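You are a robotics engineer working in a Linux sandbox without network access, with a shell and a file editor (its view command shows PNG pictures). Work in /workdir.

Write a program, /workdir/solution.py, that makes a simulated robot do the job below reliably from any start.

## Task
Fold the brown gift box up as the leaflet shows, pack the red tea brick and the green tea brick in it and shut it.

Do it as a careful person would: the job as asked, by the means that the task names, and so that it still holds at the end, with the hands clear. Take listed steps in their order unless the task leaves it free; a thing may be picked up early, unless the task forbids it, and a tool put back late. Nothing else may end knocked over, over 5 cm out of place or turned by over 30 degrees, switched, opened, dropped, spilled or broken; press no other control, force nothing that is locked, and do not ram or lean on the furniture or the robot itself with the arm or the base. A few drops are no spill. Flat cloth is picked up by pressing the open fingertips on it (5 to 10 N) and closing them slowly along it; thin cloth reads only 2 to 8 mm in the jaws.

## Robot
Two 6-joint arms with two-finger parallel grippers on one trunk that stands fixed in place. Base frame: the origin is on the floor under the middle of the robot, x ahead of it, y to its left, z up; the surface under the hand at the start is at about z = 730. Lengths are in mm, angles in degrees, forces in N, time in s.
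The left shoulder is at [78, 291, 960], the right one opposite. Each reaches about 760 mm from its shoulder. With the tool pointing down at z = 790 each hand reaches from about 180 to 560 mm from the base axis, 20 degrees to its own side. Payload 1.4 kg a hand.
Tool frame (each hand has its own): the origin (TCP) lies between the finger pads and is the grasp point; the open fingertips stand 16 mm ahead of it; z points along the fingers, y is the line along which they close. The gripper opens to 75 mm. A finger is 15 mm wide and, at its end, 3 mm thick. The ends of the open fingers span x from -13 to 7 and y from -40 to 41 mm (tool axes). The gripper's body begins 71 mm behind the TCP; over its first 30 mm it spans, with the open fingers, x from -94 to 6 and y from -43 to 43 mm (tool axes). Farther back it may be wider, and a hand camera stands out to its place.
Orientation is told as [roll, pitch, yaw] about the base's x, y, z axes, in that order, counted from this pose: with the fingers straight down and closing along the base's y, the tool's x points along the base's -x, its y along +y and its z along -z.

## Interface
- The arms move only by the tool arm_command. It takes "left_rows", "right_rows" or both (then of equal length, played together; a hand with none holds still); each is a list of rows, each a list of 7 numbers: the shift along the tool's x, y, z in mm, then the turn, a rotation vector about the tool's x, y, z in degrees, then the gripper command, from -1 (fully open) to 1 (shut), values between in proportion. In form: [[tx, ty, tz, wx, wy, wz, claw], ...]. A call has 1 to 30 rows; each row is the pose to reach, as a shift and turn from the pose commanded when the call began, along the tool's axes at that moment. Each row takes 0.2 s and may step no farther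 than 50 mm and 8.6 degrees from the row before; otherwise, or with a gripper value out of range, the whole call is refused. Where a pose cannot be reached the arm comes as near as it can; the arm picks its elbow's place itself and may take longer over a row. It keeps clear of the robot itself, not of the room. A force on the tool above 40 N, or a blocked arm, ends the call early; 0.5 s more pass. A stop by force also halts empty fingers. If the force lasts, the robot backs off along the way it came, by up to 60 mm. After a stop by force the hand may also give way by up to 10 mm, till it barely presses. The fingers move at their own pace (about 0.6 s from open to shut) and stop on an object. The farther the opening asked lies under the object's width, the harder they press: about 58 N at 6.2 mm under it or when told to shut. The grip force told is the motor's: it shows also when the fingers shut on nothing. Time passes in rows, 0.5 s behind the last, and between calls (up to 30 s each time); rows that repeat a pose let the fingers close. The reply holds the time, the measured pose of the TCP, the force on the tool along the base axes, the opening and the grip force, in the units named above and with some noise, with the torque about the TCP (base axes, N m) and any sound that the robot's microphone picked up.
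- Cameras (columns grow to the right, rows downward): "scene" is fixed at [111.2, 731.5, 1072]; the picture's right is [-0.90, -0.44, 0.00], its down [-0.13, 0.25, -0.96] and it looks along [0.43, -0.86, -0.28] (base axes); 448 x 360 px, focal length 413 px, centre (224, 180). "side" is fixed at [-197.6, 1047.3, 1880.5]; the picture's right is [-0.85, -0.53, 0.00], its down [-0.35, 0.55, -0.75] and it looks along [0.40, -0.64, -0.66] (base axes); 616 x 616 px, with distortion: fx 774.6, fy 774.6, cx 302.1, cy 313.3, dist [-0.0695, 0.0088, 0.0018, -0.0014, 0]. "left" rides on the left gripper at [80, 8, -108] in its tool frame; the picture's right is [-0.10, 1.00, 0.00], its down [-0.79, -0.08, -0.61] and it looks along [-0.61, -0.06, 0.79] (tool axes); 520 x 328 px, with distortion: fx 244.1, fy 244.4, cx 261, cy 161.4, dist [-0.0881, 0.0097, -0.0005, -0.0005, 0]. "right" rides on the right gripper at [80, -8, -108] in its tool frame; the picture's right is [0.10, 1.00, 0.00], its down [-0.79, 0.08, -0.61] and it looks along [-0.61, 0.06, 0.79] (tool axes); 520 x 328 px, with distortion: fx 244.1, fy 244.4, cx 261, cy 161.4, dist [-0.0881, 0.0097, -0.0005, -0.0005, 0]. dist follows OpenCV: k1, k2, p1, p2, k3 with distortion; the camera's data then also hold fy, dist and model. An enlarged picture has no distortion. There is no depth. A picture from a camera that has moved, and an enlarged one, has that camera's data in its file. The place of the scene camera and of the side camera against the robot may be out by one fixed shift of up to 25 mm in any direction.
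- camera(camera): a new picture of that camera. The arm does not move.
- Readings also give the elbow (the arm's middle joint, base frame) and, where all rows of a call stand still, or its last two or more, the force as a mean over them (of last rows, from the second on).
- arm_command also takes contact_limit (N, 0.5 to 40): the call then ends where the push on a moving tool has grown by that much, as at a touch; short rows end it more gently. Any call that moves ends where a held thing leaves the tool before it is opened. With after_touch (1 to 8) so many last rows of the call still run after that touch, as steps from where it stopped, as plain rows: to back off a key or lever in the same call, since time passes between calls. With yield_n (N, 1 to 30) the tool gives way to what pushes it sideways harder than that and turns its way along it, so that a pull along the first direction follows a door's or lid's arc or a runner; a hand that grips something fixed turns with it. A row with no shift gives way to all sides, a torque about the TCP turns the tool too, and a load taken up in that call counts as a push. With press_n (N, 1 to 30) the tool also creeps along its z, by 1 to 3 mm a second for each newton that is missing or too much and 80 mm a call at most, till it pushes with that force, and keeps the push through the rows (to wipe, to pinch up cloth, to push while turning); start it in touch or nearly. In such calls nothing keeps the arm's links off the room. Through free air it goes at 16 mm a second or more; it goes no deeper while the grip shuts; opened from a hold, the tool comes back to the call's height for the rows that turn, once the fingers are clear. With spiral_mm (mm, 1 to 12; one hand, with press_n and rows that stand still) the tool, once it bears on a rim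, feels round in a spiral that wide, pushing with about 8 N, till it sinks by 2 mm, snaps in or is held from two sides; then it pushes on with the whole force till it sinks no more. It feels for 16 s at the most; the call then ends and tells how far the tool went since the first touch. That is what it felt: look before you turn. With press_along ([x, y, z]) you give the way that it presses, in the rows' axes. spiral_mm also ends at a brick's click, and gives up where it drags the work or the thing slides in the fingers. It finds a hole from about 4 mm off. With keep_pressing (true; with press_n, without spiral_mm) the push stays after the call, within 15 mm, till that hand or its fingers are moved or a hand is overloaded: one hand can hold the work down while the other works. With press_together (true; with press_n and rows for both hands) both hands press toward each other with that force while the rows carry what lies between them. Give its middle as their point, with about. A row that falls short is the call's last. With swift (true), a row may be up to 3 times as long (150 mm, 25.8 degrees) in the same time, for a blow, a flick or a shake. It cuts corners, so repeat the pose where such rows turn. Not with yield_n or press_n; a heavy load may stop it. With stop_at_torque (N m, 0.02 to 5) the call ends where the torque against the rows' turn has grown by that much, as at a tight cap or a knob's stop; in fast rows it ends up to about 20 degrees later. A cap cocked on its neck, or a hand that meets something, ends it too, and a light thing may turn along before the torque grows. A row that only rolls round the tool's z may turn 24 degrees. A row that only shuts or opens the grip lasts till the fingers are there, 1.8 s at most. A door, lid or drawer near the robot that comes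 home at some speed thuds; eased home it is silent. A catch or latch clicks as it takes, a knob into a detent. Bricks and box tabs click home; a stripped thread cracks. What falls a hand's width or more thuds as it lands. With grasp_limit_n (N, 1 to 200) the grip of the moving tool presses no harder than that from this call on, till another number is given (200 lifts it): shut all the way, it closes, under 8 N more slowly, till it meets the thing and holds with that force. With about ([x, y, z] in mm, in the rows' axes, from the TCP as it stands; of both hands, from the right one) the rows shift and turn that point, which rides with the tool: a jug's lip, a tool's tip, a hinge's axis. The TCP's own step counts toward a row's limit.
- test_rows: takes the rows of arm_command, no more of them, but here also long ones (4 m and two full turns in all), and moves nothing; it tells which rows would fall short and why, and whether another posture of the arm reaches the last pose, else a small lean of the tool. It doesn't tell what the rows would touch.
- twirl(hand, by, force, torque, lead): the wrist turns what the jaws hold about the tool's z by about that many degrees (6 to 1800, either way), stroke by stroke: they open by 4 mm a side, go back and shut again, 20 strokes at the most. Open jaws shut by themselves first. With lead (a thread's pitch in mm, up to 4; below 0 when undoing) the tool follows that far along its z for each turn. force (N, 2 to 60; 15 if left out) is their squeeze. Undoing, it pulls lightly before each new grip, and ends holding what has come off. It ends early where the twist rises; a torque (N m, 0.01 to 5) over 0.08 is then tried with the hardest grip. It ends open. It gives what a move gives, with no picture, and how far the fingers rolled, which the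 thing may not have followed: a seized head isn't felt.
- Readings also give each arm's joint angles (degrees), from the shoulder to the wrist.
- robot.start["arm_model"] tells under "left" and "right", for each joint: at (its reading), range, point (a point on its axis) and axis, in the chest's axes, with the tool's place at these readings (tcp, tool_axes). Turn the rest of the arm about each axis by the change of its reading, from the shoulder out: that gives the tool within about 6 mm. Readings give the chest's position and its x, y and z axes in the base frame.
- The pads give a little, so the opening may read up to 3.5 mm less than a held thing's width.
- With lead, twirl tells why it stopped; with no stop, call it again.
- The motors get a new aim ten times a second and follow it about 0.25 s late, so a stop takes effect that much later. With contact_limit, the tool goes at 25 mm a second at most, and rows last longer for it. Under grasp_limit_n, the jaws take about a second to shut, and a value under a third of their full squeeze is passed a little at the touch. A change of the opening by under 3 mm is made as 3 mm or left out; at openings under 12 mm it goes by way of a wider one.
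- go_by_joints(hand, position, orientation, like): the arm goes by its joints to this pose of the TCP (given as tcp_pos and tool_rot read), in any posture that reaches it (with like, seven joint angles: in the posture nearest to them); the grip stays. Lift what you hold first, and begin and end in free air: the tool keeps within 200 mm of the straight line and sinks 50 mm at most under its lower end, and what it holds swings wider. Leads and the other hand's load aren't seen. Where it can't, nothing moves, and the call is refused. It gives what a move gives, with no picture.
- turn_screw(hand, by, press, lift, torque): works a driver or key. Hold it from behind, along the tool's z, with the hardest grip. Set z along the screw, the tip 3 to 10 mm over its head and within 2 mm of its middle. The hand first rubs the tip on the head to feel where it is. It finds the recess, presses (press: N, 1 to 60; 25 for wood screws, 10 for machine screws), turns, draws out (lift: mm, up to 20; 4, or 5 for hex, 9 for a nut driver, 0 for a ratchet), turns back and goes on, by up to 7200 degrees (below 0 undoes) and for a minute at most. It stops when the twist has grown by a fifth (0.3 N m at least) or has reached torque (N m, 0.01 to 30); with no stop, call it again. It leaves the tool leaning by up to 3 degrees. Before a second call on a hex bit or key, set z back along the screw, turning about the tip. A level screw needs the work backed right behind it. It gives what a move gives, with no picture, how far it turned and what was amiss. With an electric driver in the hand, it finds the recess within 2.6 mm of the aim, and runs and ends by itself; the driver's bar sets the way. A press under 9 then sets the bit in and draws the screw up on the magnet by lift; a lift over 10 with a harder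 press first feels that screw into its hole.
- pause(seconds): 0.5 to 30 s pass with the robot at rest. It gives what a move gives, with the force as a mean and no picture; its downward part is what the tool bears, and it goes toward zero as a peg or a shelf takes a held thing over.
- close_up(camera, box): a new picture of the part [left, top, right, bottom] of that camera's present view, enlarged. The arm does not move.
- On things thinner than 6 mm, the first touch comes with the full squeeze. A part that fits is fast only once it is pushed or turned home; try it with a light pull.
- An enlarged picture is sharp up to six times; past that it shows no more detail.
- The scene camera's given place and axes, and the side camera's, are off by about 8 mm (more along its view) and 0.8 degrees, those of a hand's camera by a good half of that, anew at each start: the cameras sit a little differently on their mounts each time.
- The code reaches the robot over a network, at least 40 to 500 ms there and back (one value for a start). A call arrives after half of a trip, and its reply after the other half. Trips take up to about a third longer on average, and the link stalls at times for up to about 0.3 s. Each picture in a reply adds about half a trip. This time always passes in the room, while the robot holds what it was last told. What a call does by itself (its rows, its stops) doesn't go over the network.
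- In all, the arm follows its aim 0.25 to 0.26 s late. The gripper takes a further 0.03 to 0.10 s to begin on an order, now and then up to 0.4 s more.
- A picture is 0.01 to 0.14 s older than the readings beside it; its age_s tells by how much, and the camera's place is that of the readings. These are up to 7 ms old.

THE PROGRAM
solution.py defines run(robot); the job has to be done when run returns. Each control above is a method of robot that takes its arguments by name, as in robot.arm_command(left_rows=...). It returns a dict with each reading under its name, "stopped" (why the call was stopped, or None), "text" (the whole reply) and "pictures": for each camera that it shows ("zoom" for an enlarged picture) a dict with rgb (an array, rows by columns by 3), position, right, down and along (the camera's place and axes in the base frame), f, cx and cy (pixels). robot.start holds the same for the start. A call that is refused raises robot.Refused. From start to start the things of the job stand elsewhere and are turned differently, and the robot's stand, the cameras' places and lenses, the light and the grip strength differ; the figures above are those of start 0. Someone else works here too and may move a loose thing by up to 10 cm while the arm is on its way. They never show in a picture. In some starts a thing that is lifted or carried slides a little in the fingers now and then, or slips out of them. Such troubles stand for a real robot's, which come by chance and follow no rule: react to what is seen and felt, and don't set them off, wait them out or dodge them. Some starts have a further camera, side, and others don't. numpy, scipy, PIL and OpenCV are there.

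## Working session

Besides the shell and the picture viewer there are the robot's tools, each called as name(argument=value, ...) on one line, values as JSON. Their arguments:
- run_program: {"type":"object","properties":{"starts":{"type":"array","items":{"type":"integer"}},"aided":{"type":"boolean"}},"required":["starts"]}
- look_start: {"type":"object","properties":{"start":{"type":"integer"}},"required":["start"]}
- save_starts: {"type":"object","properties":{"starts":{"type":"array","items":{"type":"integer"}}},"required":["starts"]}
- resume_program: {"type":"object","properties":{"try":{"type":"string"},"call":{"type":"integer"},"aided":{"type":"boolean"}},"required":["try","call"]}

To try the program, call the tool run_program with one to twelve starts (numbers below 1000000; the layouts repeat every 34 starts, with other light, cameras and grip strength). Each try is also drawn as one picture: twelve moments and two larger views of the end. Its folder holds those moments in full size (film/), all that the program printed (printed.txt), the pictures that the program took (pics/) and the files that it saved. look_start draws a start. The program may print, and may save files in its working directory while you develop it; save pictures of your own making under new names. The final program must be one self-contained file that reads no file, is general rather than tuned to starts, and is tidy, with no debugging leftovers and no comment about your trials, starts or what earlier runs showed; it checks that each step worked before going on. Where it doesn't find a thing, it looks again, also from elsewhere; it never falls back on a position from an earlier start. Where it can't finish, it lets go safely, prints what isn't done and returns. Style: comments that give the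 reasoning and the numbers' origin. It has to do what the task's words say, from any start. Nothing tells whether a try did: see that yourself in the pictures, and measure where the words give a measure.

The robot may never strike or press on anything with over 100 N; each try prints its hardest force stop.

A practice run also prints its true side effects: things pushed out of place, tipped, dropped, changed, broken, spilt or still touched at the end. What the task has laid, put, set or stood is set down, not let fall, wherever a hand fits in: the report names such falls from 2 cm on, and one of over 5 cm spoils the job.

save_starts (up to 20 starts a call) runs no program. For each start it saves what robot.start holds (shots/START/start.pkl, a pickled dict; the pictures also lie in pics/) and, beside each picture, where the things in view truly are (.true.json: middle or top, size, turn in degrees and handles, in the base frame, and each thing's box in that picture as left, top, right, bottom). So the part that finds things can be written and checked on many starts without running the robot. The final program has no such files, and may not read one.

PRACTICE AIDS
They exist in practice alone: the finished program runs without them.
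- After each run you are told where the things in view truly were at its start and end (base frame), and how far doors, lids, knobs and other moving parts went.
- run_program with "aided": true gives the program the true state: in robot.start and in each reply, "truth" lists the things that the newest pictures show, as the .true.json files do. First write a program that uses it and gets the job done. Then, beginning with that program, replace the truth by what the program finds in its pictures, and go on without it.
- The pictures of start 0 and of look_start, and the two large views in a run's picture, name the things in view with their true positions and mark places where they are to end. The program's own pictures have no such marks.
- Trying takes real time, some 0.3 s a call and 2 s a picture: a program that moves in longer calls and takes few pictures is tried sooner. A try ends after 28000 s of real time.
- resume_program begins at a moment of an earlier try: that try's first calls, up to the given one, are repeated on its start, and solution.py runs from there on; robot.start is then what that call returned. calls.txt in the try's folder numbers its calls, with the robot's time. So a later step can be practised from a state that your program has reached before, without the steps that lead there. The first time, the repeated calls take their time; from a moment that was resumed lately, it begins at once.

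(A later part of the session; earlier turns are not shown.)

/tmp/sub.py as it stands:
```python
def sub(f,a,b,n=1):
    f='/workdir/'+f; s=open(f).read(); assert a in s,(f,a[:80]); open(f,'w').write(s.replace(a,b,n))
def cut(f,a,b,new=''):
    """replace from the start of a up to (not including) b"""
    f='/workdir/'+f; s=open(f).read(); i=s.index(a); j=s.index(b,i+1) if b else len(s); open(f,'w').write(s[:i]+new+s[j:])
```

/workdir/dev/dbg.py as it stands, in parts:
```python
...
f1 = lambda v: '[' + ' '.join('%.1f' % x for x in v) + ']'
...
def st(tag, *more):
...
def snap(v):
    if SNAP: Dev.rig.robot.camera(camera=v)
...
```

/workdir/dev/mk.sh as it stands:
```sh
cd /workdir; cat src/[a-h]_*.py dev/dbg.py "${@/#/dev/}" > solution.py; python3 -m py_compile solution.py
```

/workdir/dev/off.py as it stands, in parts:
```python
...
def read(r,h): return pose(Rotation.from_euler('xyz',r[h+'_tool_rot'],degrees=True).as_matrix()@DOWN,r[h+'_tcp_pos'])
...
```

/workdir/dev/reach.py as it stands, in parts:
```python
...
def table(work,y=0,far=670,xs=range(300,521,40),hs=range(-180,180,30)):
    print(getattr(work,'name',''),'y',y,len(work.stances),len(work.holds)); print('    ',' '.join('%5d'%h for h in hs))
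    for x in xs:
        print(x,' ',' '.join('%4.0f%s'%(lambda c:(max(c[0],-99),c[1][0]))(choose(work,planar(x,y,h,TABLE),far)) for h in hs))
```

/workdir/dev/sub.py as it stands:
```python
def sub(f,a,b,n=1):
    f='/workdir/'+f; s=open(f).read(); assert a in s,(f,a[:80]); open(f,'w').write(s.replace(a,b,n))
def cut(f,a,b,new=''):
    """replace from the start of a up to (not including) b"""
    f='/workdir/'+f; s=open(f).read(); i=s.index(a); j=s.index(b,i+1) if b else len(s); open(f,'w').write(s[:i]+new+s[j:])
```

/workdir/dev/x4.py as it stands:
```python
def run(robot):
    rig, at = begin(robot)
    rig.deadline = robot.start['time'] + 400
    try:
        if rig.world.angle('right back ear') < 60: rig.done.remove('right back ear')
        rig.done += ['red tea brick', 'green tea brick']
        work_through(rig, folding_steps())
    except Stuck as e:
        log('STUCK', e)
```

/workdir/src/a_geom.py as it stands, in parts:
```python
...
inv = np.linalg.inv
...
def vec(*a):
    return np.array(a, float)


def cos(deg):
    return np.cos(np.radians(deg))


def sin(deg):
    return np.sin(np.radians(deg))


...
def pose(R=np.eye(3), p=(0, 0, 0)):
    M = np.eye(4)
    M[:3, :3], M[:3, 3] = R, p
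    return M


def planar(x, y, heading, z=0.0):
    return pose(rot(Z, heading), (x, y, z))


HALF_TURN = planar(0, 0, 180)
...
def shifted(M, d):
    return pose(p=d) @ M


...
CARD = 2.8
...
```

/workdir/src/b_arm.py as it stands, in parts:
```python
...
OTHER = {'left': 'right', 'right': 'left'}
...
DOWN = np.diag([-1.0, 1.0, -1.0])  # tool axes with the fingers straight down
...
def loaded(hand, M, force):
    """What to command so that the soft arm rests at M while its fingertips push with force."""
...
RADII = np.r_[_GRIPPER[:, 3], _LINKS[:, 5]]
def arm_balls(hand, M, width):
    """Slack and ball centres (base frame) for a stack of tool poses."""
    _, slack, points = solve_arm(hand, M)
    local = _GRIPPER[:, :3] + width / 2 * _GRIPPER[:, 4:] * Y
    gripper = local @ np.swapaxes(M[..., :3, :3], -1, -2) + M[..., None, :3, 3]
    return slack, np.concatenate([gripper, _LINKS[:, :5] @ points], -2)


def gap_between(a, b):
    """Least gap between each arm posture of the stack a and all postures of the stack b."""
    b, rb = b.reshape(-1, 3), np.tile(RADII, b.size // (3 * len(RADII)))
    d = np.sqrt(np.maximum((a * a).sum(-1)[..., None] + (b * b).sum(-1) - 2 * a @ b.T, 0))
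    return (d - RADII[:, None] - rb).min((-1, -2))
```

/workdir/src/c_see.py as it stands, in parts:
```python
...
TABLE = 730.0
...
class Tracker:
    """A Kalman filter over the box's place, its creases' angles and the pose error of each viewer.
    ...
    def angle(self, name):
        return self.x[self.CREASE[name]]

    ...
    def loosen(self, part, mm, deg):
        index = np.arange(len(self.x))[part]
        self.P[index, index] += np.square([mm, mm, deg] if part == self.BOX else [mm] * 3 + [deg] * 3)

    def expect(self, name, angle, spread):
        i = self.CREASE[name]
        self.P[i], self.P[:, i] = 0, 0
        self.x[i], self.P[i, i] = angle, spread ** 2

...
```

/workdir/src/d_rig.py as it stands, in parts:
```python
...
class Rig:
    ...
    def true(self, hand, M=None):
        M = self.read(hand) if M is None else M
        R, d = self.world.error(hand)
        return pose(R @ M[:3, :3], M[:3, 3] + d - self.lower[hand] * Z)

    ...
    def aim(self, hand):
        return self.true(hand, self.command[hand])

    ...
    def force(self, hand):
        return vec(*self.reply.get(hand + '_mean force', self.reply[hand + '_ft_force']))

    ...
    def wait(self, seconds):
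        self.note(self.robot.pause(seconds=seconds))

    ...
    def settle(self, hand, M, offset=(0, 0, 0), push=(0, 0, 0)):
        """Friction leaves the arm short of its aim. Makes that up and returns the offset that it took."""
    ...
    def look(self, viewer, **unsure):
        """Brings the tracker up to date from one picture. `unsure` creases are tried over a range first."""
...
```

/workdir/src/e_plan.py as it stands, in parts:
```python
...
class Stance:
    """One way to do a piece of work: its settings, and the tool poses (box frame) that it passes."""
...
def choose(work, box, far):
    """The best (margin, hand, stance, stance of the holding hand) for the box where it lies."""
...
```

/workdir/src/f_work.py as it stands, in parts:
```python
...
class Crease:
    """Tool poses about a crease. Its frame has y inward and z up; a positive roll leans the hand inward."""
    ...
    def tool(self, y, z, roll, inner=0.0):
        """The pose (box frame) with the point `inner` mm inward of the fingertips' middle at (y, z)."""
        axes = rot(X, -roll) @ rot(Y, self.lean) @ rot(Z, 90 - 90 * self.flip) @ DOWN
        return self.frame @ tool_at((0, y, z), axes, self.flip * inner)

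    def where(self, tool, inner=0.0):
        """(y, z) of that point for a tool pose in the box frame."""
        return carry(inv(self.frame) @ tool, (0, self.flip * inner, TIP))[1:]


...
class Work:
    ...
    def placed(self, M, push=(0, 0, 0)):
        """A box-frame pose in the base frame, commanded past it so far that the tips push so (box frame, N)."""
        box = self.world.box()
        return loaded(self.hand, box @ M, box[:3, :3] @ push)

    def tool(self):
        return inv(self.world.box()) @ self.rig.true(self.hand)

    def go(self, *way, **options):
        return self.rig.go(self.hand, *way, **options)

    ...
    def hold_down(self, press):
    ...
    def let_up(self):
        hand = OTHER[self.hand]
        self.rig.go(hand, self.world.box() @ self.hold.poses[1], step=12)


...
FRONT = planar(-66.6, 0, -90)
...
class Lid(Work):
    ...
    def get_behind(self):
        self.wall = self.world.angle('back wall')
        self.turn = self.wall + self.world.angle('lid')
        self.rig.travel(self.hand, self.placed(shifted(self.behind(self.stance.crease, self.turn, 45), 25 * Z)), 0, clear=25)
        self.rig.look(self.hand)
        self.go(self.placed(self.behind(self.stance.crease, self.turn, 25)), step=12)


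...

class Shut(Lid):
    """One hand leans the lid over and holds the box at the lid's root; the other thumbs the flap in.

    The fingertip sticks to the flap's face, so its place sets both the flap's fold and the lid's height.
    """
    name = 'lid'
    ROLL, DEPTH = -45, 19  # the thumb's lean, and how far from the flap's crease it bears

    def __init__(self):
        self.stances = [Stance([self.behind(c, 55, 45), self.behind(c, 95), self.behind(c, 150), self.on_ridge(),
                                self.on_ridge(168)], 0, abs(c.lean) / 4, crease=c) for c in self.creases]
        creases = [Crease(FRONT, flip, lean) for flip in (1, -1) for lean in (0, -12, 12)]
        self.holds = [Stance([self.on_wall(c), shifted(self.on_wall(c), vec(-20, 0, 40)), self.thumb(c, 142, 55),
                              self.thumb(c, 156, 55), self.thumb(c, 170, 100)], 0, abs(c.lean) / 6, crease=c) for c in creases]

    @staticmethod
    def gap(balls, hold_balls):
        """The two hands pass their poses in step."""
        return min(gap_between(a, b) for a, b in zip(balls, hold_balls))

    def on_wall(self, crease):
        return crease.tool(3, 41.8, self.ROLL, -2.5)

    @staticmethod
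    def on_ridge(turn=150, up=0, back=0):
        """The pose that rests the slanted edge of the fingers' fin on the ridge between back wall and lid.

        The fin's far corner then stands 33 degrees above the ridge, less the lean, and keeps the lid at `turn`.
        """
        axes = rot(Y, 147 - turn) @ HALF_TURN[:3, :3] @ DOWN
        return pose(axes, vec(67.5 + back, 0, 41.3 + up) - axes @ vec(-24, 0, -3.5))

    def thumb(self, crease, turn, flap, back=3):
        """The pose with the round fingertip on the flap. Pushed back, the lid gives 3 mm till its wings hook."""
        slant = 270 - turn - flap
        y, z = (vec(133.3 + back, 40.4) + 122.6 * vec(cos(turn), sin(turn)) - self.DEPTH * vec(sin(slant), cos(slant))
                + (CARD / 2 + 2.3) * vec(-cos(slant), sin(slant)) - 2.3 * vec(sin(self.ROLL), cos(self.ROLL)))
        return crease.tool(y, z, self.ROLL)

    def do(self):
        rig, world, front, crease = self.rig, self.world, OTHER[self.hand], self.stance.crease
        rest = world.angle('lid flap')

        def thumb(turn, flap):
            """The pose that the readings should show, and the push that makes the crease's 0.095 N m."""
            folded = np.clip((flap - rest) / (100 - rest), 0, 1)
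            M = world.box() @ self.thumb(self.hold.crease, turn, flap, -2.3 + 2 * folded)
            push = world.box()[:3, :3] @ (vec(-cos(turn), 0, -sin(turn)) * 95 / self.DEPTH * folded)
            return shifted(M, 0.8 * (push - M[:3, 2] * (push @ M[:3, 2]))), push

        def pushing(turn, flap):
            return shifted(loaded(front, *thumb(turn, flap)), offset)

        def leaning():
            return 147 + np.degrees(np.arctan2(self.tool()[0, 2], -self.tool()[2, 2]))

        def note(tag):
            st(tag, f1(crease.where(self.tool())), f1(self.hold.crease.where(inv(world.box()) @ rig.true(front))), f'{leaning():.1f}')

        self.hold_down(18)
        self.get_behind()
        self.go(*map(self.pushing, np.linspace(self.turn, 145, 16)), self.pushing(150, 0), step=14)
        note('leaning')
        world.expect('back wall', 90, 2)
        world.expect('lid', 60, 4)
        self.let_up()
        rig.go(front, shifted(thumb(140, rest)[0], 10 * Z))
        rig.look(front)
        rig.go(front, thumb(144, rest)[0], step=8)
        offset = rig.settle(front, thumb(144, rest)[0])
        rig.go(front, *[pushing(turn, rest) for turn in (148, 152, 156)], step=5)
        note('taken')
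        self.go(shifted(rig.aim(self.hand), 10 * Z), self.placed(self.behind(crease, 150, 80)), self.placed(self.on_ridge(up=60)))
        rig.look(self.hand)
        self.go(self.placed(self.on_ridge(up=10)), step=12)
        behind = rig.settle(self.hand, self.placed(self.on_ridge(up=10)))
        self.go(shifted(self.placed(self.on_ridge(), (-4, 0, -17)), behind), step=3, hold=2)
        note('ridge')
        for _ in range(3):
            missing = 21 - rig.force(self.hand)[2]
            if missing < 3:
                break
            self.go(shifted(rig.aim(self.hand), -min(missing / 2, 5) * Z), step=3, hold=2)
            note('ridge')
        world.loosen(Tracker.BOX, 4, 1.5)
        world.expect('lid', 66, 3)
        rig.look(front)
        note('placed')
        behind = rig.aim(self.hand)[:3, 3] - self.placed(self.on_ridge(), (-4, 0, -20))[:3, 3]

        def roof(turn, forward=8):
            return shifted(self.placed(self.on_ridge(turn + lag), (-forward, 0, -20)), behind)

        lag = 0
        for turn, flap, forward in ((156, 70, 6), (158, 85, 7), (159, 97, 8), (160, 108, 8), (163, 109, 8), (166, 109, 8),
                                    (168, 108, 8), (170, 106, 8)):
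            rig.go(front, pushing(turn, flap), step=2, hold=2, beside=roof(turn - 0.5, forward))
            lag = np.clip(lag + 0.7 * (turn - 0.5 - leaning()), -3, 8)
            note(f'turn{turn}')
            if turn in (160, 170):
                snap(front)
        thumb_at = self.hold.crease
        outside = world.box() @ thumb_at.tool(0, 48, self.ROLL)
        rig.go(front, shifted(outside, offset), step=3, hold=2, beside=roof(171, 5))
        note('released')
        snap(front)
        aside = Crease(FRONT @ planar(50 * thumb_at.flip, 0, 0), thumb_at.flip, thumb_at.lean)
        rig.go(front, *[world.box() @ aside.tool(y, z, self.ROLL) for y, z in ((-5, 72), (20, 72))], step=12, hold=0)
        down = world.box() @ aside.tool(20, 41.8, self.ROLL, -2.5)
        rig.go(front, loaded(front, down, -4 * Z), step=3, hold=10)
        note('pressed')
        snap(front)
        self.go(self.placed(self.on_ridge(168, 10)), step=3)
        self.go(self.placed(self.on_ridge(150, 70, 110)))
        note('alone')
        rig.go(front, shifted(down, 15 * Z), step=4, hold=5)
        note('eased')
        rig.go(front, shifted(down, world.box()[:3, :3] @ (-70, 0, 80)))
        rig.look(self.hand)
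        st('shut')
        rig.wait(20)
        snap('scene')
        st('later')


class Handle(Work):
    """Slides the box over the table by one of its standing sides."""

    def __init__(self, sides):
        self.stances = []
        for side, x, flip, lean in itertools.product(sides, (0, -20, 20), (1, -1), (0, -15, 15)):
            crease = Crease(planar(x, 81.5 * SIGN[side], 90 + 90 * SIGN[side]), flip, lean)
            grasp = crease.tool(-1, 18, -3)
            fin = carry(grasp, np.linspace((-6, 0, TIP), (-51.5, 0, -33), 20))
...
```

View /tmp/m.png

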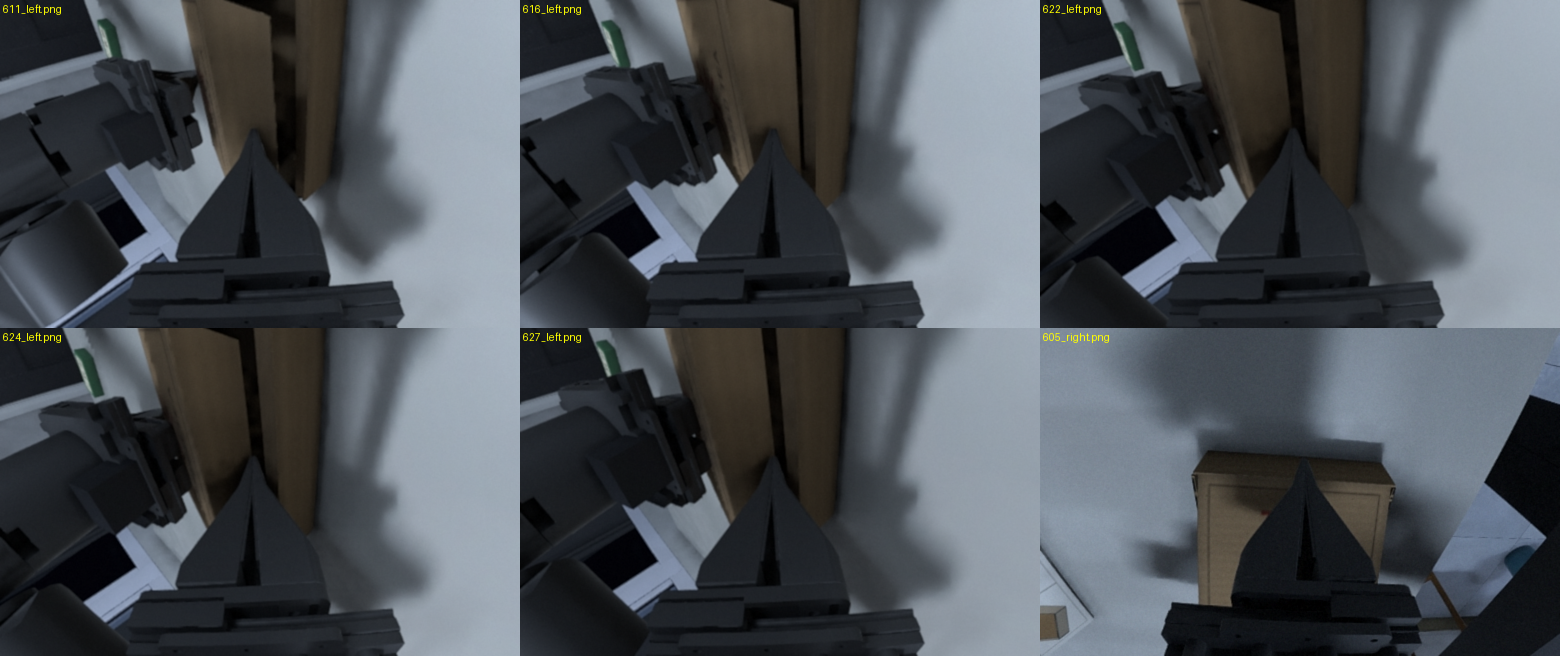

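```bash
cd /workdir; cat dev/reach.py; cat > /tmp/c.py <<'E'
import glob
src=''.join(open(f).read() for f in sorted(glob.glob('/workdir/src/[a-h]_*.py')))
exec(src)
log=print; st=lambda *a:None
w=Shut()
box=planar(403,46,-89.5,TABLE)
m,hand,stance,hold=choose(w,box,640)
print(m,hand,stance.crease.flip,stance.crease.lean,hold.crease.flip,hold.crease.lean)
names=['g%d'%i for i in range(len(_GRIPPER))]+['motor','link','foreend','f75','f50','f25','elbow']
for turn in (150,160,163,168,172):
  for flip in (hold.crease.flip,-hold.crease.flip):
   for side in (0,-40,40):
    c=Crease(FRONT@planar(side,0,0),flip,hold.crease.lean)
    sa,a=arm_balls(hand,box@w.on_ridge(turn),0); sb,b=arm_balls(OTHER[hand],box@w.thumb(c,166,105),0)
    d=np.linalg.norm(a[:,None]-b[None],axis=-1)-RADII[:,None]-RADII[None]
    i,j=np.unravel_index(d.argmin(),d.shape)
    print(turn,flip,side,round(sa),round(sb),round(d.min()),names[i],names[j],a[i].round(),b[j].round())
E
python3 /tmp/c.py; grep -A12 "^552 " runs/045_start0/calls.txt | head -5; tail -5 runs/045_start0/calls.txt | cut -c1-300
```

```text
import pickle,sys,time,glob
exec(''.join(open(f).read() for f in sorted(glob.glob('/workdir/src/[a-h]_*.py'))))
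np.set_printoptions(precision=1,suppress=True,linewidth=200)
LAY=pickle.load(open('/workdir/dev/layouts.pkl','rb'))
def table(work,y=0,far=670,xs=range(300,521,40),hs=range(-180,180,30)):
    print(getattr(work,'name',''),'y',y,len(work.stances),len(work.holds)); print('    ',' '.join('%5d'%h for h in hs))
    for x in xs:
        print(x,' ',' '.join('%4.0f%s'%(lambda c:(max(c[0],-99),c[1][0]))(choose(work,planar(x,y,h,TABLE),far)) for h in hs))
7.997934267922112 right 1 0 -1 0
150 -1 0 35 44 54 g12 g8 [412.  38. 827.] [406. 113. 798.]
150 -1 -40 35 44 58 g15 g8 [423.  34. 839.] [446. 113. 798.]
150 -1 40 35 44 56 g7 g8 [383.  34. 839.] [366. 112. 798.]
150 1 0 35 -42 54 g4 g0 [394.  37. 827.] [398. 113. 798.]
150 1 -40 35 -44 56 g15 g0 [423.  34. 839.] [438. 113. 798.]
150 1 40 35 -39 58 g7 g0 [383.  34. 839.] [358. 112. 798.]
160 -1 0 22 44 35 motor g14 [442.  73. 917.] [448. 147. 857.]
160 -1 -40 22 44 36 motor g13 [442.  73. 917.] [458. 147. 857.]
160 -1 40 22 44 34 motor g15 [442.  73. 917.] [438. 147. 857.]
160 1 0 22 -42 42 g7 g0 [383.  45. 828.] [398. 113. 798.]
160 1 -40 22 -44 36 motor g5 [442.  73. 917.] [426. 147. 857.]
160 1 40 22 -39 44 g7 g0 [383.  45. 828.] [358. 112. 798.]
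163 -1 0 18 44 25 motor g14 [441.  81. 912.] [448. 147. 857.]
163 -1 -40 18 44 26 motor g13 [441.  81. 912.] [458. 147. 857.]
163 -1 40 18 44 25 motor g15 [441.  81. 912.] [438. 147. 857.]
163 1 0 18 -42 38 g7 g0 [383.  48. 825.] [398. 113. 798.]
163 1 -40 18 -44 26 motor g5 [441.  81. 912.] [426. 147. 857.]
163 1 40 18 -39 40 g7 g0 [383.  48. 825.] [358. 112. 798.]
168 -1 0 10 44 9 motor g14 [440.  94. 902.] [448. 147. 857.]
168 -1 -40 10 44 11 motor g13 [440.  94. 902.] [458. 147. 857.]
168 -1 40 10 44 8 motor g15 [440.  94. 902.] [438. 147. 857.]
168 1 0 10 -42 26 motor g5 [440.  94. 902.] [386. 146. 857.]
168 1 -40 10 -44 10 motor g5 [440.  94. 902.] [426. 147. 857.]
168 1 40 10 -39 34 g7 g0 [383.  52. 818.] [358. 112. 798.]
172 -1 0 3 44 -4 motor g14 [438. 104. 893.] [448. 147. 857.]
172 -1 -40 3 44 -1 motor g13 [438. 104. 893.] [458. 147. 857.]
172 -1 40 3 44 -5 motor g15 [438. 104. 893.] [438. 147. 857.]
172 1 0 3 -42 16 motor g5 [438. 104. 893.] [386. 146. 857.]
172 1 -40 3 -44 -4 motor g5 [438. 104. 893.] [426. 147. 857.]
172 1 40 3 -39 30 g7 g0 [383.  55. 813.] [358. 112. 798.]
552 1366.6 s arm_command
553 1367.7 s arm_command
554 1368.0 s camera
555 1369.3 s arm_command
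556 1369.7 s camera
562 1381.0 s arm_command
563 1382.9 s arm_command
564 1383.2 s camera
565 1404.4 s pause
566 1404.8 s camera
```

```bash
cd /workdir
cat > /tmp/e.py <<'E'
exec(open('/workdir/dev/sub.py').read())
cut('/workdir/src/f_work.py','class Shut(Lid):','class Handle(Work):','''class Shut(Lid):
    """One hand leans the lid over and pins the box; the other takes the lid's end in its open jaws and tucks it in.

    Its outer fingertip folds the flap and its inner one keeps the lid down. Only the flap's spring against
    the inner wall holds the lid shut, so the flap is folded no farther than it must be to go in.
    """
    name = 'lid'
    ROLL, DEPTH, WIDTH = -45, 19, 21  # the front hand's lean, how far from the flap's crease it bears, its opening

    def __init__(self):
        self.stances = [Stance([self.behind(c, 55, 45), self.behind(c, 95), self.behind(c, 150), self.on_ridge(),
                                self.on_ridge()], 0, abs(c.lean) / 4, crease=c) for c in self.creases]
        creases = [Crease(FRONT, flip, lean) for flip in (1, -1) for lean in (0, -12, 12)]
        self.holds = [Stance([self.on_wall(c), shifted(self.on_wall(c), vec(-20, 0, 40)), self.thumb(c, 142, 55),
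                              self.thumb(c, 156, 55), self.astride(c, 46, -30)], 0, abs(c.lean) / 6, crease=c) for c in creases]

    @staticmethod
    def gap(balls, hold_balls):
        """The two hands pass their poses in step."""
        return min(gap_between(a, b) for a, b in zip(balls, hold_balls))

    def on_wall(self, crease):
        return crease.tool(3, 41.8, self.ROLL, -2.5)

    @staticmethod
    def on_ridge(up=0, back=0):
        """The pose that rests the slanted edge of the fingers' fin on the ridge between back wall and lid."""
        axes = HALF_TURN[:3, :3] @ DOWN
        return pose(axes, vec(67.5 + back, 0, 41.3 + up) - axes @ vec(-24, 0, -3.5))

    def thumb(self, crease, turn, flap, back=0):
        """The pose with the outer fingertip on the flap, when the lid's root has given `back` mm."""
        slant = 270 - turn - flap
        y, z = (vec(133.3 + back, 40.4) + 122.6 * vec(cos(turn), sin(turn)) - self.DEPTH * vec(sin(slant), cos(slant))
                + (CARD / 2 + 1.3) * vec(-cos(slant), sin(slant)) - 1.3 * vec(sin(self.ROLL), cos(self.ROLL)))
        return crease.tool(y, z, self.ROLL, -self.WIDTH / 2 - 1.3)

    def astride(self, crease, z, roll):
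        """The pose with the outer fingertip over the wall top and the inner one over the lid."""
        return crease.tool(3, z, roll, -self.WIDTH / 2)

    def do(self):
        rig, world, front, crease, flap_side = self.rig, self.world, OTHER[self.hand], self.stance.crease, self.hold.crease
        rest = world.angle('lid flap')

        def thumb(turn, flap):
            """The pose that the readings should show, and the push that makes the crease's 0.095 N m."""
            folded = np.clip((flap - rest) / (100 - rest), 0, 1)
            M = world.box() @ self.thumb(flap_side, turn, flap, -2.3 + 2 * folded)
            push = world.box()[:3, :3] @ (vec(-cos(turn), 0, -sin(turn)) * 95 / self.DEPTH * folded)
            return shifted(M, 0.8 * (push - M[:3, 2] * (push @ M[:3, 2]))), push

        def pushing(turn, flap):
            return shifted(loaded(front, *thumb(turn, flap)), offset)

        def note(tag):
            st(tag, f1(crease.where(self.tool())), f1(flap_side.where(inv(world.box()) @ rig.true(front), -self.WIDTH / 2)))

        self.hold_down(18)
        self.get_behind()
        self.go(*map(self.pushing, np.linspace(self.turn, 145, 16)), self.pushing(150, 0), step=14)
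        note('leaning')
        world.expect('back wall', 90, 2)
        world.expect('lid', 60, 4)
        self.let_up()
        rig.go(front, (shifted(thumb(140, rest)[0], 10 * Z), self.WIDTH))
        rig.look(front)
        rig.go(front, thumb(144, rest)[0], step=8)
        offset = rig.settle(front, thumb(144, rest)[0])
        rig.go(front, *[pushing(turn, rest) for turn in (148, 152, 156)], step=5)
        note('taken')
        self.go(shifted(rig.aim(self.hand), 10 * Z), self.placed(self.behind(crease, 150, 80)), self.placed(self.on_ridge(60)))
        rig.look(self.hand)
        self.go(self.placed(self.on_ridge(10)), step=12)
        behind = rig.settle(self.hand, self.placed(self.on_ridge(10)))
        self.go(shifted(self.placed(self.on_ridge(), (-4, 0, -17)), behind), step=3, hold=2)
        note('ridge')
        for _ in range(3):
            missing = 21 - rig.force(self.hand)[2]
            if missing < 3:
                break
            self.go(shifted(rig.aim(self.hand), -min(missing / 2, 5) * Z), step=3, hold=2)
            note('ridge')
        world.loosen(Tracker.BOX, 4, 1.5)
        world.expect('lid', 66, 3)
        rig.look(front)
        note('placed')
        behind = rig.aim(self.hand)[:3, 3] - self.placed(self.on_ridge(), (-4, 0, -20))[:3, 3]

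        def pin(forward):
            return shifted(self.placed(self.on_ridge(), (-forward, 0, -20)), behind)

        for turn, flap, forward in ((156, 70, 6), (158, 85, 7), (159, 97, 8), (160, 108, 8), (163, 109, 8), (166, 109, 8),
                                    (168, 108, 8), (169.5, 106, 8)):
            rig.go(front, pushing(turn, flap), step=2, hold=2, beside=pin(forward))
            note(f'turn{turn}')
            if turn in (160, 169.5):
                snap(front)
        over = world.box() @ self.astride(flap_side, 44, -30)
        rig.go(front, shifted(loaded(front, over, -2 * Z), offset), step=2, turn=2, hold=2, beside=pin(4))
        note('released')
        snap(front)
        self.go(self.placed(self.on_ridge(10)), step=3)
        self.go(self.placed(self.on_ridge(70, 110)))
        note('alone')
        down = world.box() @ self.astride(flap_side, 43, 3)
        rig.go(front, shifted(loaded(front, down, -3 * Z), offset), step=3, turn=3, hold=2)
        note('down')
        rig.go(front, shifted(loaded(front, down, -10 * Z), offset), step=3, hold=15)
        note('pressed')
        snap(front)
        rig.go(front, shifted(down, 15 * Z), step=4, hold=5)
        note('eased')
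        rig.go(front, shifted(down, world.box()[:3, :3] @ (-70, 0, 80)))
        rig.look(self.hand)
        st('shut')
        rig.wait(20)
        snap('scene')
        st('later')


''')
E
python3 /tmp/e.py; cat > /tmp/c.py <<'E'
exec(open('/workdir/dev/reach.py').read())
w=Shut()
box=planar(403,46,-89.5,TABLE)
m,hand,stance,hold=choose(w,box,640)
print(m,hand,stance.crease.flip,stance.crease.lean,hold.crease.flip,hold.crease.lean)
names=['g%d'%i for i in range(len(_GRIPPER))]+['motor','link','foreend','f75','f50','f25','elbow']
for roll in (-45,-30,-20,3):
    sa,a=arm_balls(hand,box@w.on_ridge(),0); sb,b=arm_balls(OTHER[hand],box@w.astride(hold.crease,44,roll),21)
    d=np.linalg.norm(a[:,None]-b[None],axis=-1)-RADII[:,None]-RADII[None]
    i,j=np.unravel_index(d.argmin(),d.shape)
    print(roll,round(sa),round(sb),round(d.min()),names[i],names[j],a[i].round(),b[j].round())
table(w,0,xs=(340,380,420,460))
E
python3 /tmp/c.py; grep -l "would meet" runs/*/log.txt; bash dev/mk.sh x4.py
```

```text
7.997934267922112 right 1 0 -1 0
runs/033_start0/log.txt
runs/037_start0/log.txt
runs/044_start0/log.txt
runs/045_start0/log.txtTraceback (most recent call last):
  File "/tmp/e.py", line 2, in <module>
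    cut('/workdir/src/f_work.py','class Shut(Lid):','class Handle(Work):','''class Shut(Lid):
    ~~~^^^^^^^^^^^^^^^^^^^^^^^^^^^^^^^^^^^^^^^^^^^^^^^^^^^^^^^^^^^^^^^^^^^^^^^^^^^^^^^^^^^^^^
        """One hand leans the lid over and pins the box; the other takes the lid's end in its open jaws and tucks it in.
        ^^^^^^^^^^^^^^^^^^^^^^^^^^^^^^^^^^^^^^^^^^^^^^^^^^^^^^^^^^^^^^^^^^^^^^^^^^^^^^^^^^^^^^^^^^^^^^^^^^^^^^^^^^^^^^^^
    ...<118 lines>...
    
    
    ''')
    ^^^^
  File "<string>", line 5, in cut
FileNotFoundError: [Errno 2] No such file or directory: '/workdir//workdir/src/f_work.py'
Traceback (most recent call last):
  File "/tmp/c.py", line 8, in <module>
    sa,a=arm_balls(hand,box@w.on_ridge(),0); sb,b=arm_balls(OTHER[hand],box@w.astride(hold.crease,44,roll),21)
                                                                            ^^^^^^^^^
AttributeError: 'Shut' object has no attribute 'astride'
```

```bash
cd /workdir; sed -i "s#'/workdir/src/f_work.py'#'src/f_work.py'#" /tmp/e.py; python3 /tmp/e.py && python3 /tmp/c.py; grep -h "would meet" runs/033*/log.txt runs/037*/log.txt | head -5 | cut -c1-200; bash dev/mk.sh x4.py; cat dev/sub.py
```

```text
15.0 right 1 0 -1 0
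-45 38 44 52 g12 g8 [412.  35. 830.] [406. 110. 807.]
-30 38 58 44 g15 g9 [423.  31. 842.] [412. 112. 830.]
-20 38 52 34 g15 g9 [423.  31. 842.] [413. 102. 830.]
3 38 36 -15 motor g17 [445.  35. 934.] [448.  91. 939.]
lid y 0 10 6
      -180  -150  -120   -90   -60   -30     0    30    60    90   120   150
340    -99l  -99l    0r   15r    4r  -99r  -99r  -99l    4l   15l    0l  -99l
380    -99l  -99r   10r   15r   12r  -99r  -99l  -99l   12l   15l   10l  -99l
420    -99l  -99r   12r   15r   10r  -99r  -99l  -99l   10l   15l   12l  -99l
460    -99l  -99r    2r   15r  -99r  -99r  -99r  -99l  -99l   15l    2l  -99l
  # 504 ["right hand out of reach, approached as far as the arm can: row 17 (row 17: the arm would meet the robot's body; short by 9.0 mm and 1.0 degrees)"]
  # 492 ["right hand out of reach, approached as far as the arm can: row 12 (row 12: the arm would meet the robot's body; short by 5.0 mm and 1.0 degrees)"]
  # 498 ["right hand out of reach, approached as far as the arm can: row 4 (row 4: the arm would meet the robot's body; short by 6.0 mm and 0.0 degrees)"]
  # 507 ["right hand out of reach, approached as far as the arm can: row 19 (row 19: the arm would meet the robot's body; short by 4.0 mm and 0.0 degrees)"]
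  # 516 ["right hand out of reach, approached as far as the arm can: row 2 (row 2: the arm would meet the robot's body; short by 9.0 mm and 1.0 degrees)"]
def sub(f,a,b,n=1):
    f='/workdir/'+f; s=open(f).read(); assert a in s,(f,a[:80]); open(f,'w').write(s.replace(a,b,n))
def cut(f,a,b,new=''):
    """replace from the start of a up to (not including) b"""
    f='/workdir/'+f; s=open(f).read(); i=s.index(a); j=s.index(b,i+1) if b else len(s); open(f,'w').write(s[:i]+new+s[j:])
```

resume_program(try="038_start0", call=518, aided=true)

```text
start 0: the program ran to its end; ended at 1414 s after 49 calls; force stops 0; side effects: none; picture: runs/046_start0/film.png
truly, at the start (base frame, mm): brown gift box middle [387.0, 59.0, 731.0], turned -91.0 degrees; red tea brick middle [427.0, 240.0, 741.0], turned -72.0 degrees; brown gift box inside top [389.0, 59.0, 733.0], turned -91.0 degrees; green tea brick middle [433.0, -203.0, 741.0], turned 52.0 degrees; brown gift box right front ear middle [298.0, -41.0, 731.0], turned to -0.0 degrees (shut 90.0, open 0.0); brown gift box right side middle [385.0, -43.0, 731.0], turned to 0.0 degrees (shut 90.0, open 0.0); brown gift box front wall middle [301.0, 60.0, 731.0], turned to -0.0 degrees (shut 90.0, open 0.0); brown gift box wall top middle [278.0, 61.0, 731.0], turned to -0.0 degrees (shut 90.0, open 0.0); brown gift box right back ear middle [471.0, -44.0, 731.0], turned to 0.0 degrees (shut 90.0, open 0.0); brown gift box inner wall middle [255.0, 61.0, 731.0], turned to 0.0 degrees (shut 90.0, open 0.0); brown gift box left front ear middle [301.0, 161.0, 731.0], turned to -0.0 degrees (shut 90.0, open 0.0); brown gift box back wall middle [473.0, 57.0, 731.0], turned to -0.0 degrees (shut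 90.0, open 0.0); brown gift box left side middle [389.0, 160.0, 731.0], turned to 0.0 degrees (shut 90.0, open 0.0); brown gift box right lid wing middle [555.0, -36.0, 731.0], turned to 0.0 degrees (shut 90.0, open 0.0); brown gift box lid middle [554.0, 55.0, 731.0], turned to 0.0 degrees (shut 90.0, open 0.0); brown gift box left back ear middle [474.0, 158.0, 731.0], turned to 0.0 degrees (shut 90.0, open 0.0)
truly, at the end (base frame, mm): brown gift box middle [404.0, 54.0, 731.0], turned -179.0 degrees; red tea brick middle [400.0, 428.0, 741.0], turned -70.0 degrees; brown gift box inside top [404.0, 52.0, 733.0], turned -179.0 degrees; green tea brick middle [401.0, -427.0, 741.0], turned 69.0 degrees; brown gift box wall top middle [403.0, 118.0, 771.0], turned to 83.8 degrees (shut 90.0, open 0.0); brown gift box front wall middle [403.0, 121.0, 751.0], turned to 89.3 degrees (shut 90.0, open 0.0); brown gift box inner wall middle [403.0, 114.0, 752.0], turned to 96.2 degrees (shut 90.0, open 0.0); brown gift box lid flap middle [403.0, 110.0, 753.0], turned to 84.0 degrees (shut 90.0, open 0.0); brown gift box lid middle [404.0, 47.0, 770.0], turned to 94.0 degrees (shut 90.0, open 0.0); brown gift box back wall middle [405.0, -14.0, 751.0], turned to 86.8 degrees (shut 90.0, open 0.0); brown gift box left back ear middle [464.0, -9.0, 751.0], turned to 89.3 degrees (shut 90.0, open 0.0); brown gift box right back ear middle [345.0, -10.0, 751.0], turned to 89.2 degrees (shut 90.0, open 0.0); brown gift box left lid wing middle [480.0, 50.0, 755.0], turned to 95.2 degrees (shut 90.0, open 0.0); brown gift box right lid wing middle [328.0, 49.0, 755.0], turned to 94.5 degrees (shut 90.0, open 0.0); brown gift box left side middle [486.0, 55.0, 751.0], turned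 to 89.2 degrees (shut 90.0, open 0.0); brown gift box right side middle [322.0, 53.0, 751.0], turned to 89.2 degrees (shut 90.0, open 0.0)
truly, parts that move: brown gift box right front ear turns from 90 (shut) to 0 (open) degrees: -0 at the start, -0 to 90 on the way, 89.5 at the end; brown gift box right side turns from 90 (shut) to 0 (open) degrees: 0 at the start, 0 to 89.2 on the way, 89.2 at the end; brown gift box front wall turns from 90 (shut) to 0 (open) degrees: -0 at the start, -0 to 90.6 on the way, 89.3 at the end; brown gift box wall top turns from 90 (shut) to 0 (open) degrees: -0 at the start, -0 to 83.8 on the way, 83.8 at the end; brown gift box right back ear turns from 90 (shut) to 0 (open) degrees: 0 at the start, 0 to 90 on the way, 89.2 at the end; brown gift box inner wall turns from 90 (shut) to 0 (open) degrees: 0 at the start, 0 to 97.7 on the way, 96.2 at the end; brown gift box left front ear turns from 90 (shut) to 0 (open) degrees: -0 at the start, -0 to -0 on the way, -0 at the end; brown gift box back wall turns from 90 (shut) to 0 (open) degrees: -0 at the start, -0 to 90.7 on the way, 86.8 at the end
```

```bash
cd /workdir; sed -n '/^leaning/,$p' runs/046_start0/log.txt | cut -c1-190 | head -70
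```

```text
leaning c531 t1327 l:F[-4 -0 14] w0.0 g43 r:F[1 -0 1] w0.0 g44 B[402 46]-90 BW=91 LID=56 LBE=90 [77.2 90.5] [-2.6 30.0]
  look left c534 met0.86 box[402.1 41.1 -89.1] err[-4.3 -2.5 2.7 1.6 3.2 3.0]
taken c537 t1337 l:F[-0 0 2] w21.0 g0 r:F[1 -0 1] w0.0 g45 B[403 48]-90 FW=89 RBE=90 LID=66 [78.5 89.4] [3.9 83.0]
  look right c539 met0.88 box[402.1 41.1 -89.1] err[-1.2 -11.9 -0.1 -1.2 0.4 0.4]
ridge c543 t1351 l:F[-0 -0 1] w21.0 g0 r:F[2 -0 17] w0.0 g44 B[403 48]-90 [-20.2 19.9] [3.8 82.3]
ridge c544 t1352 l:F[0 -0 1] w21.0 g0 r:F[0 1 21] w0.0 g45 B[403 48]-90 [-20.4 19.6] [3.8 82.2]
  look left c545 met0.81 box[402.3 42.1 -88.4] err[-4.2 -2.3 4.0 1.4 3.4 3.0]
placed c545 t1352 l:F[0 -0 1] w21.0 g0 r:F[0 1 21] w0.0 g45 B[403 48]-90 [-21.4 19.7] [4.7 83.7]
turn156 c546 t1355 l:F[-1 0 2] w21.0 g0 r:F[3 -2 20] w0.0 g44 B[403 48]-90 LID=67 LF=62 [-20.9 19.5] [7.1 79.0]
turn158 c547 t1357 l:F[-4 -0 3] w21.1 g0 r:F[3 0 18] w0.0 g44 B[403 48]-90 LID=69 LF=76 [-20.6 19.8] [9.3 73.0]
turn159 c548 t1359 l:F[-5 0 3] w21.1 g1 r:F[6 -1 18] w0.0 g45 B[403 48]-90 BW=90 LID=73 LF=87 [-20.9 19.8] [12.5 67.1]
turn160 c549 t1361 l:F[-6 -0 3] w21.1 g2 r:F[6 -1 16] w0.0 g44 B[403 48]-90 RBE=89 BW=85 LID=79 LBE=89 LF=88 [-24.1 19.7] [15.5 63.3]
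turn163 c551 t1364 l:F[-6 -1 2] w21.3 g2 r:F[5 -0 17] w0.0 g44 B[403 48]-90 LID=82 LF=92 [-24.0 19.7] [15.0 56.0]
turn166 c552 t1365 l:F[-6 -1 2] w21.3 g1 r:F[5 -1 17] w0.0 g44 B[403 48]-90 BW=86 RLW=95 LID=85 [-23.9 19.7] [14.1 49.6]
turn168 c553 t1367 l:F[-6 -1 2] w21.3 g1 r:F[5 -1 17] w0.0 g45 B[403 48]-90 LID=86 [-23.9 19.7] [14.0 46.8]
turn169.5 c554 t1369 l:F[-5 -1 2] w21.1 g1 r:F[5 -0 17] w0.0 g45 B[403 48]-90 LID=87 [-23.9 19.7] [13.5 43.6]
released c556 t1372 l:F[2 1 1] w20.8 g0 r:F[2 -1 19] w0.0 g45 B[404 48]-90 LF=89 [-24.4 19.3] [9.1 44.1]
alone c559 t1378 l:F[2 0 1] w20.8 g0 r:F[-1 2 -0] w0.0 g45 B[403 50]-90 [-134.6 90.1] [7.5 44.1]
down c560 t1382 l:F[-1 -2 4] w21.0 g0 r:F[-1 2 -0] w0.0 g45 B[403 50]-90 WT=82 IW=97 BW=87 LID=94 LF=86 [-134.7 90.1] [8.4 43.2]
pressed c561 t1386 l:F[1 1 10] w20.8 g0 r:F[-1 1 -0] w0.0 g44 B[403 50]-90 WT=84 LF=84 [-134.8 90.2] [7.6 42.0]
eased c563 t1390 l:F[0 -0 -1] w21.0 g0 r:F[-0 1 -0] w0.0 g45 B[404 54]-89 [-134.8 90.3] [3.7 54.8]
  look right c565 met0.64 box[401.7 42.4 -88.5] err[-0.8 -12.1 -0.2 -1.6 0.4 0.3]
shut c565 t1391 l:F[1 1 0] w21.0 g0 r:F[0 2 -1] w0.0 g45 B[404 54]-89
later c567 t1413 l:F[0 1 -0] w21.0 g0 r:F[-0 0 -0] w0.0 g45 B[404 54]-89
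== mark lid call 567
```

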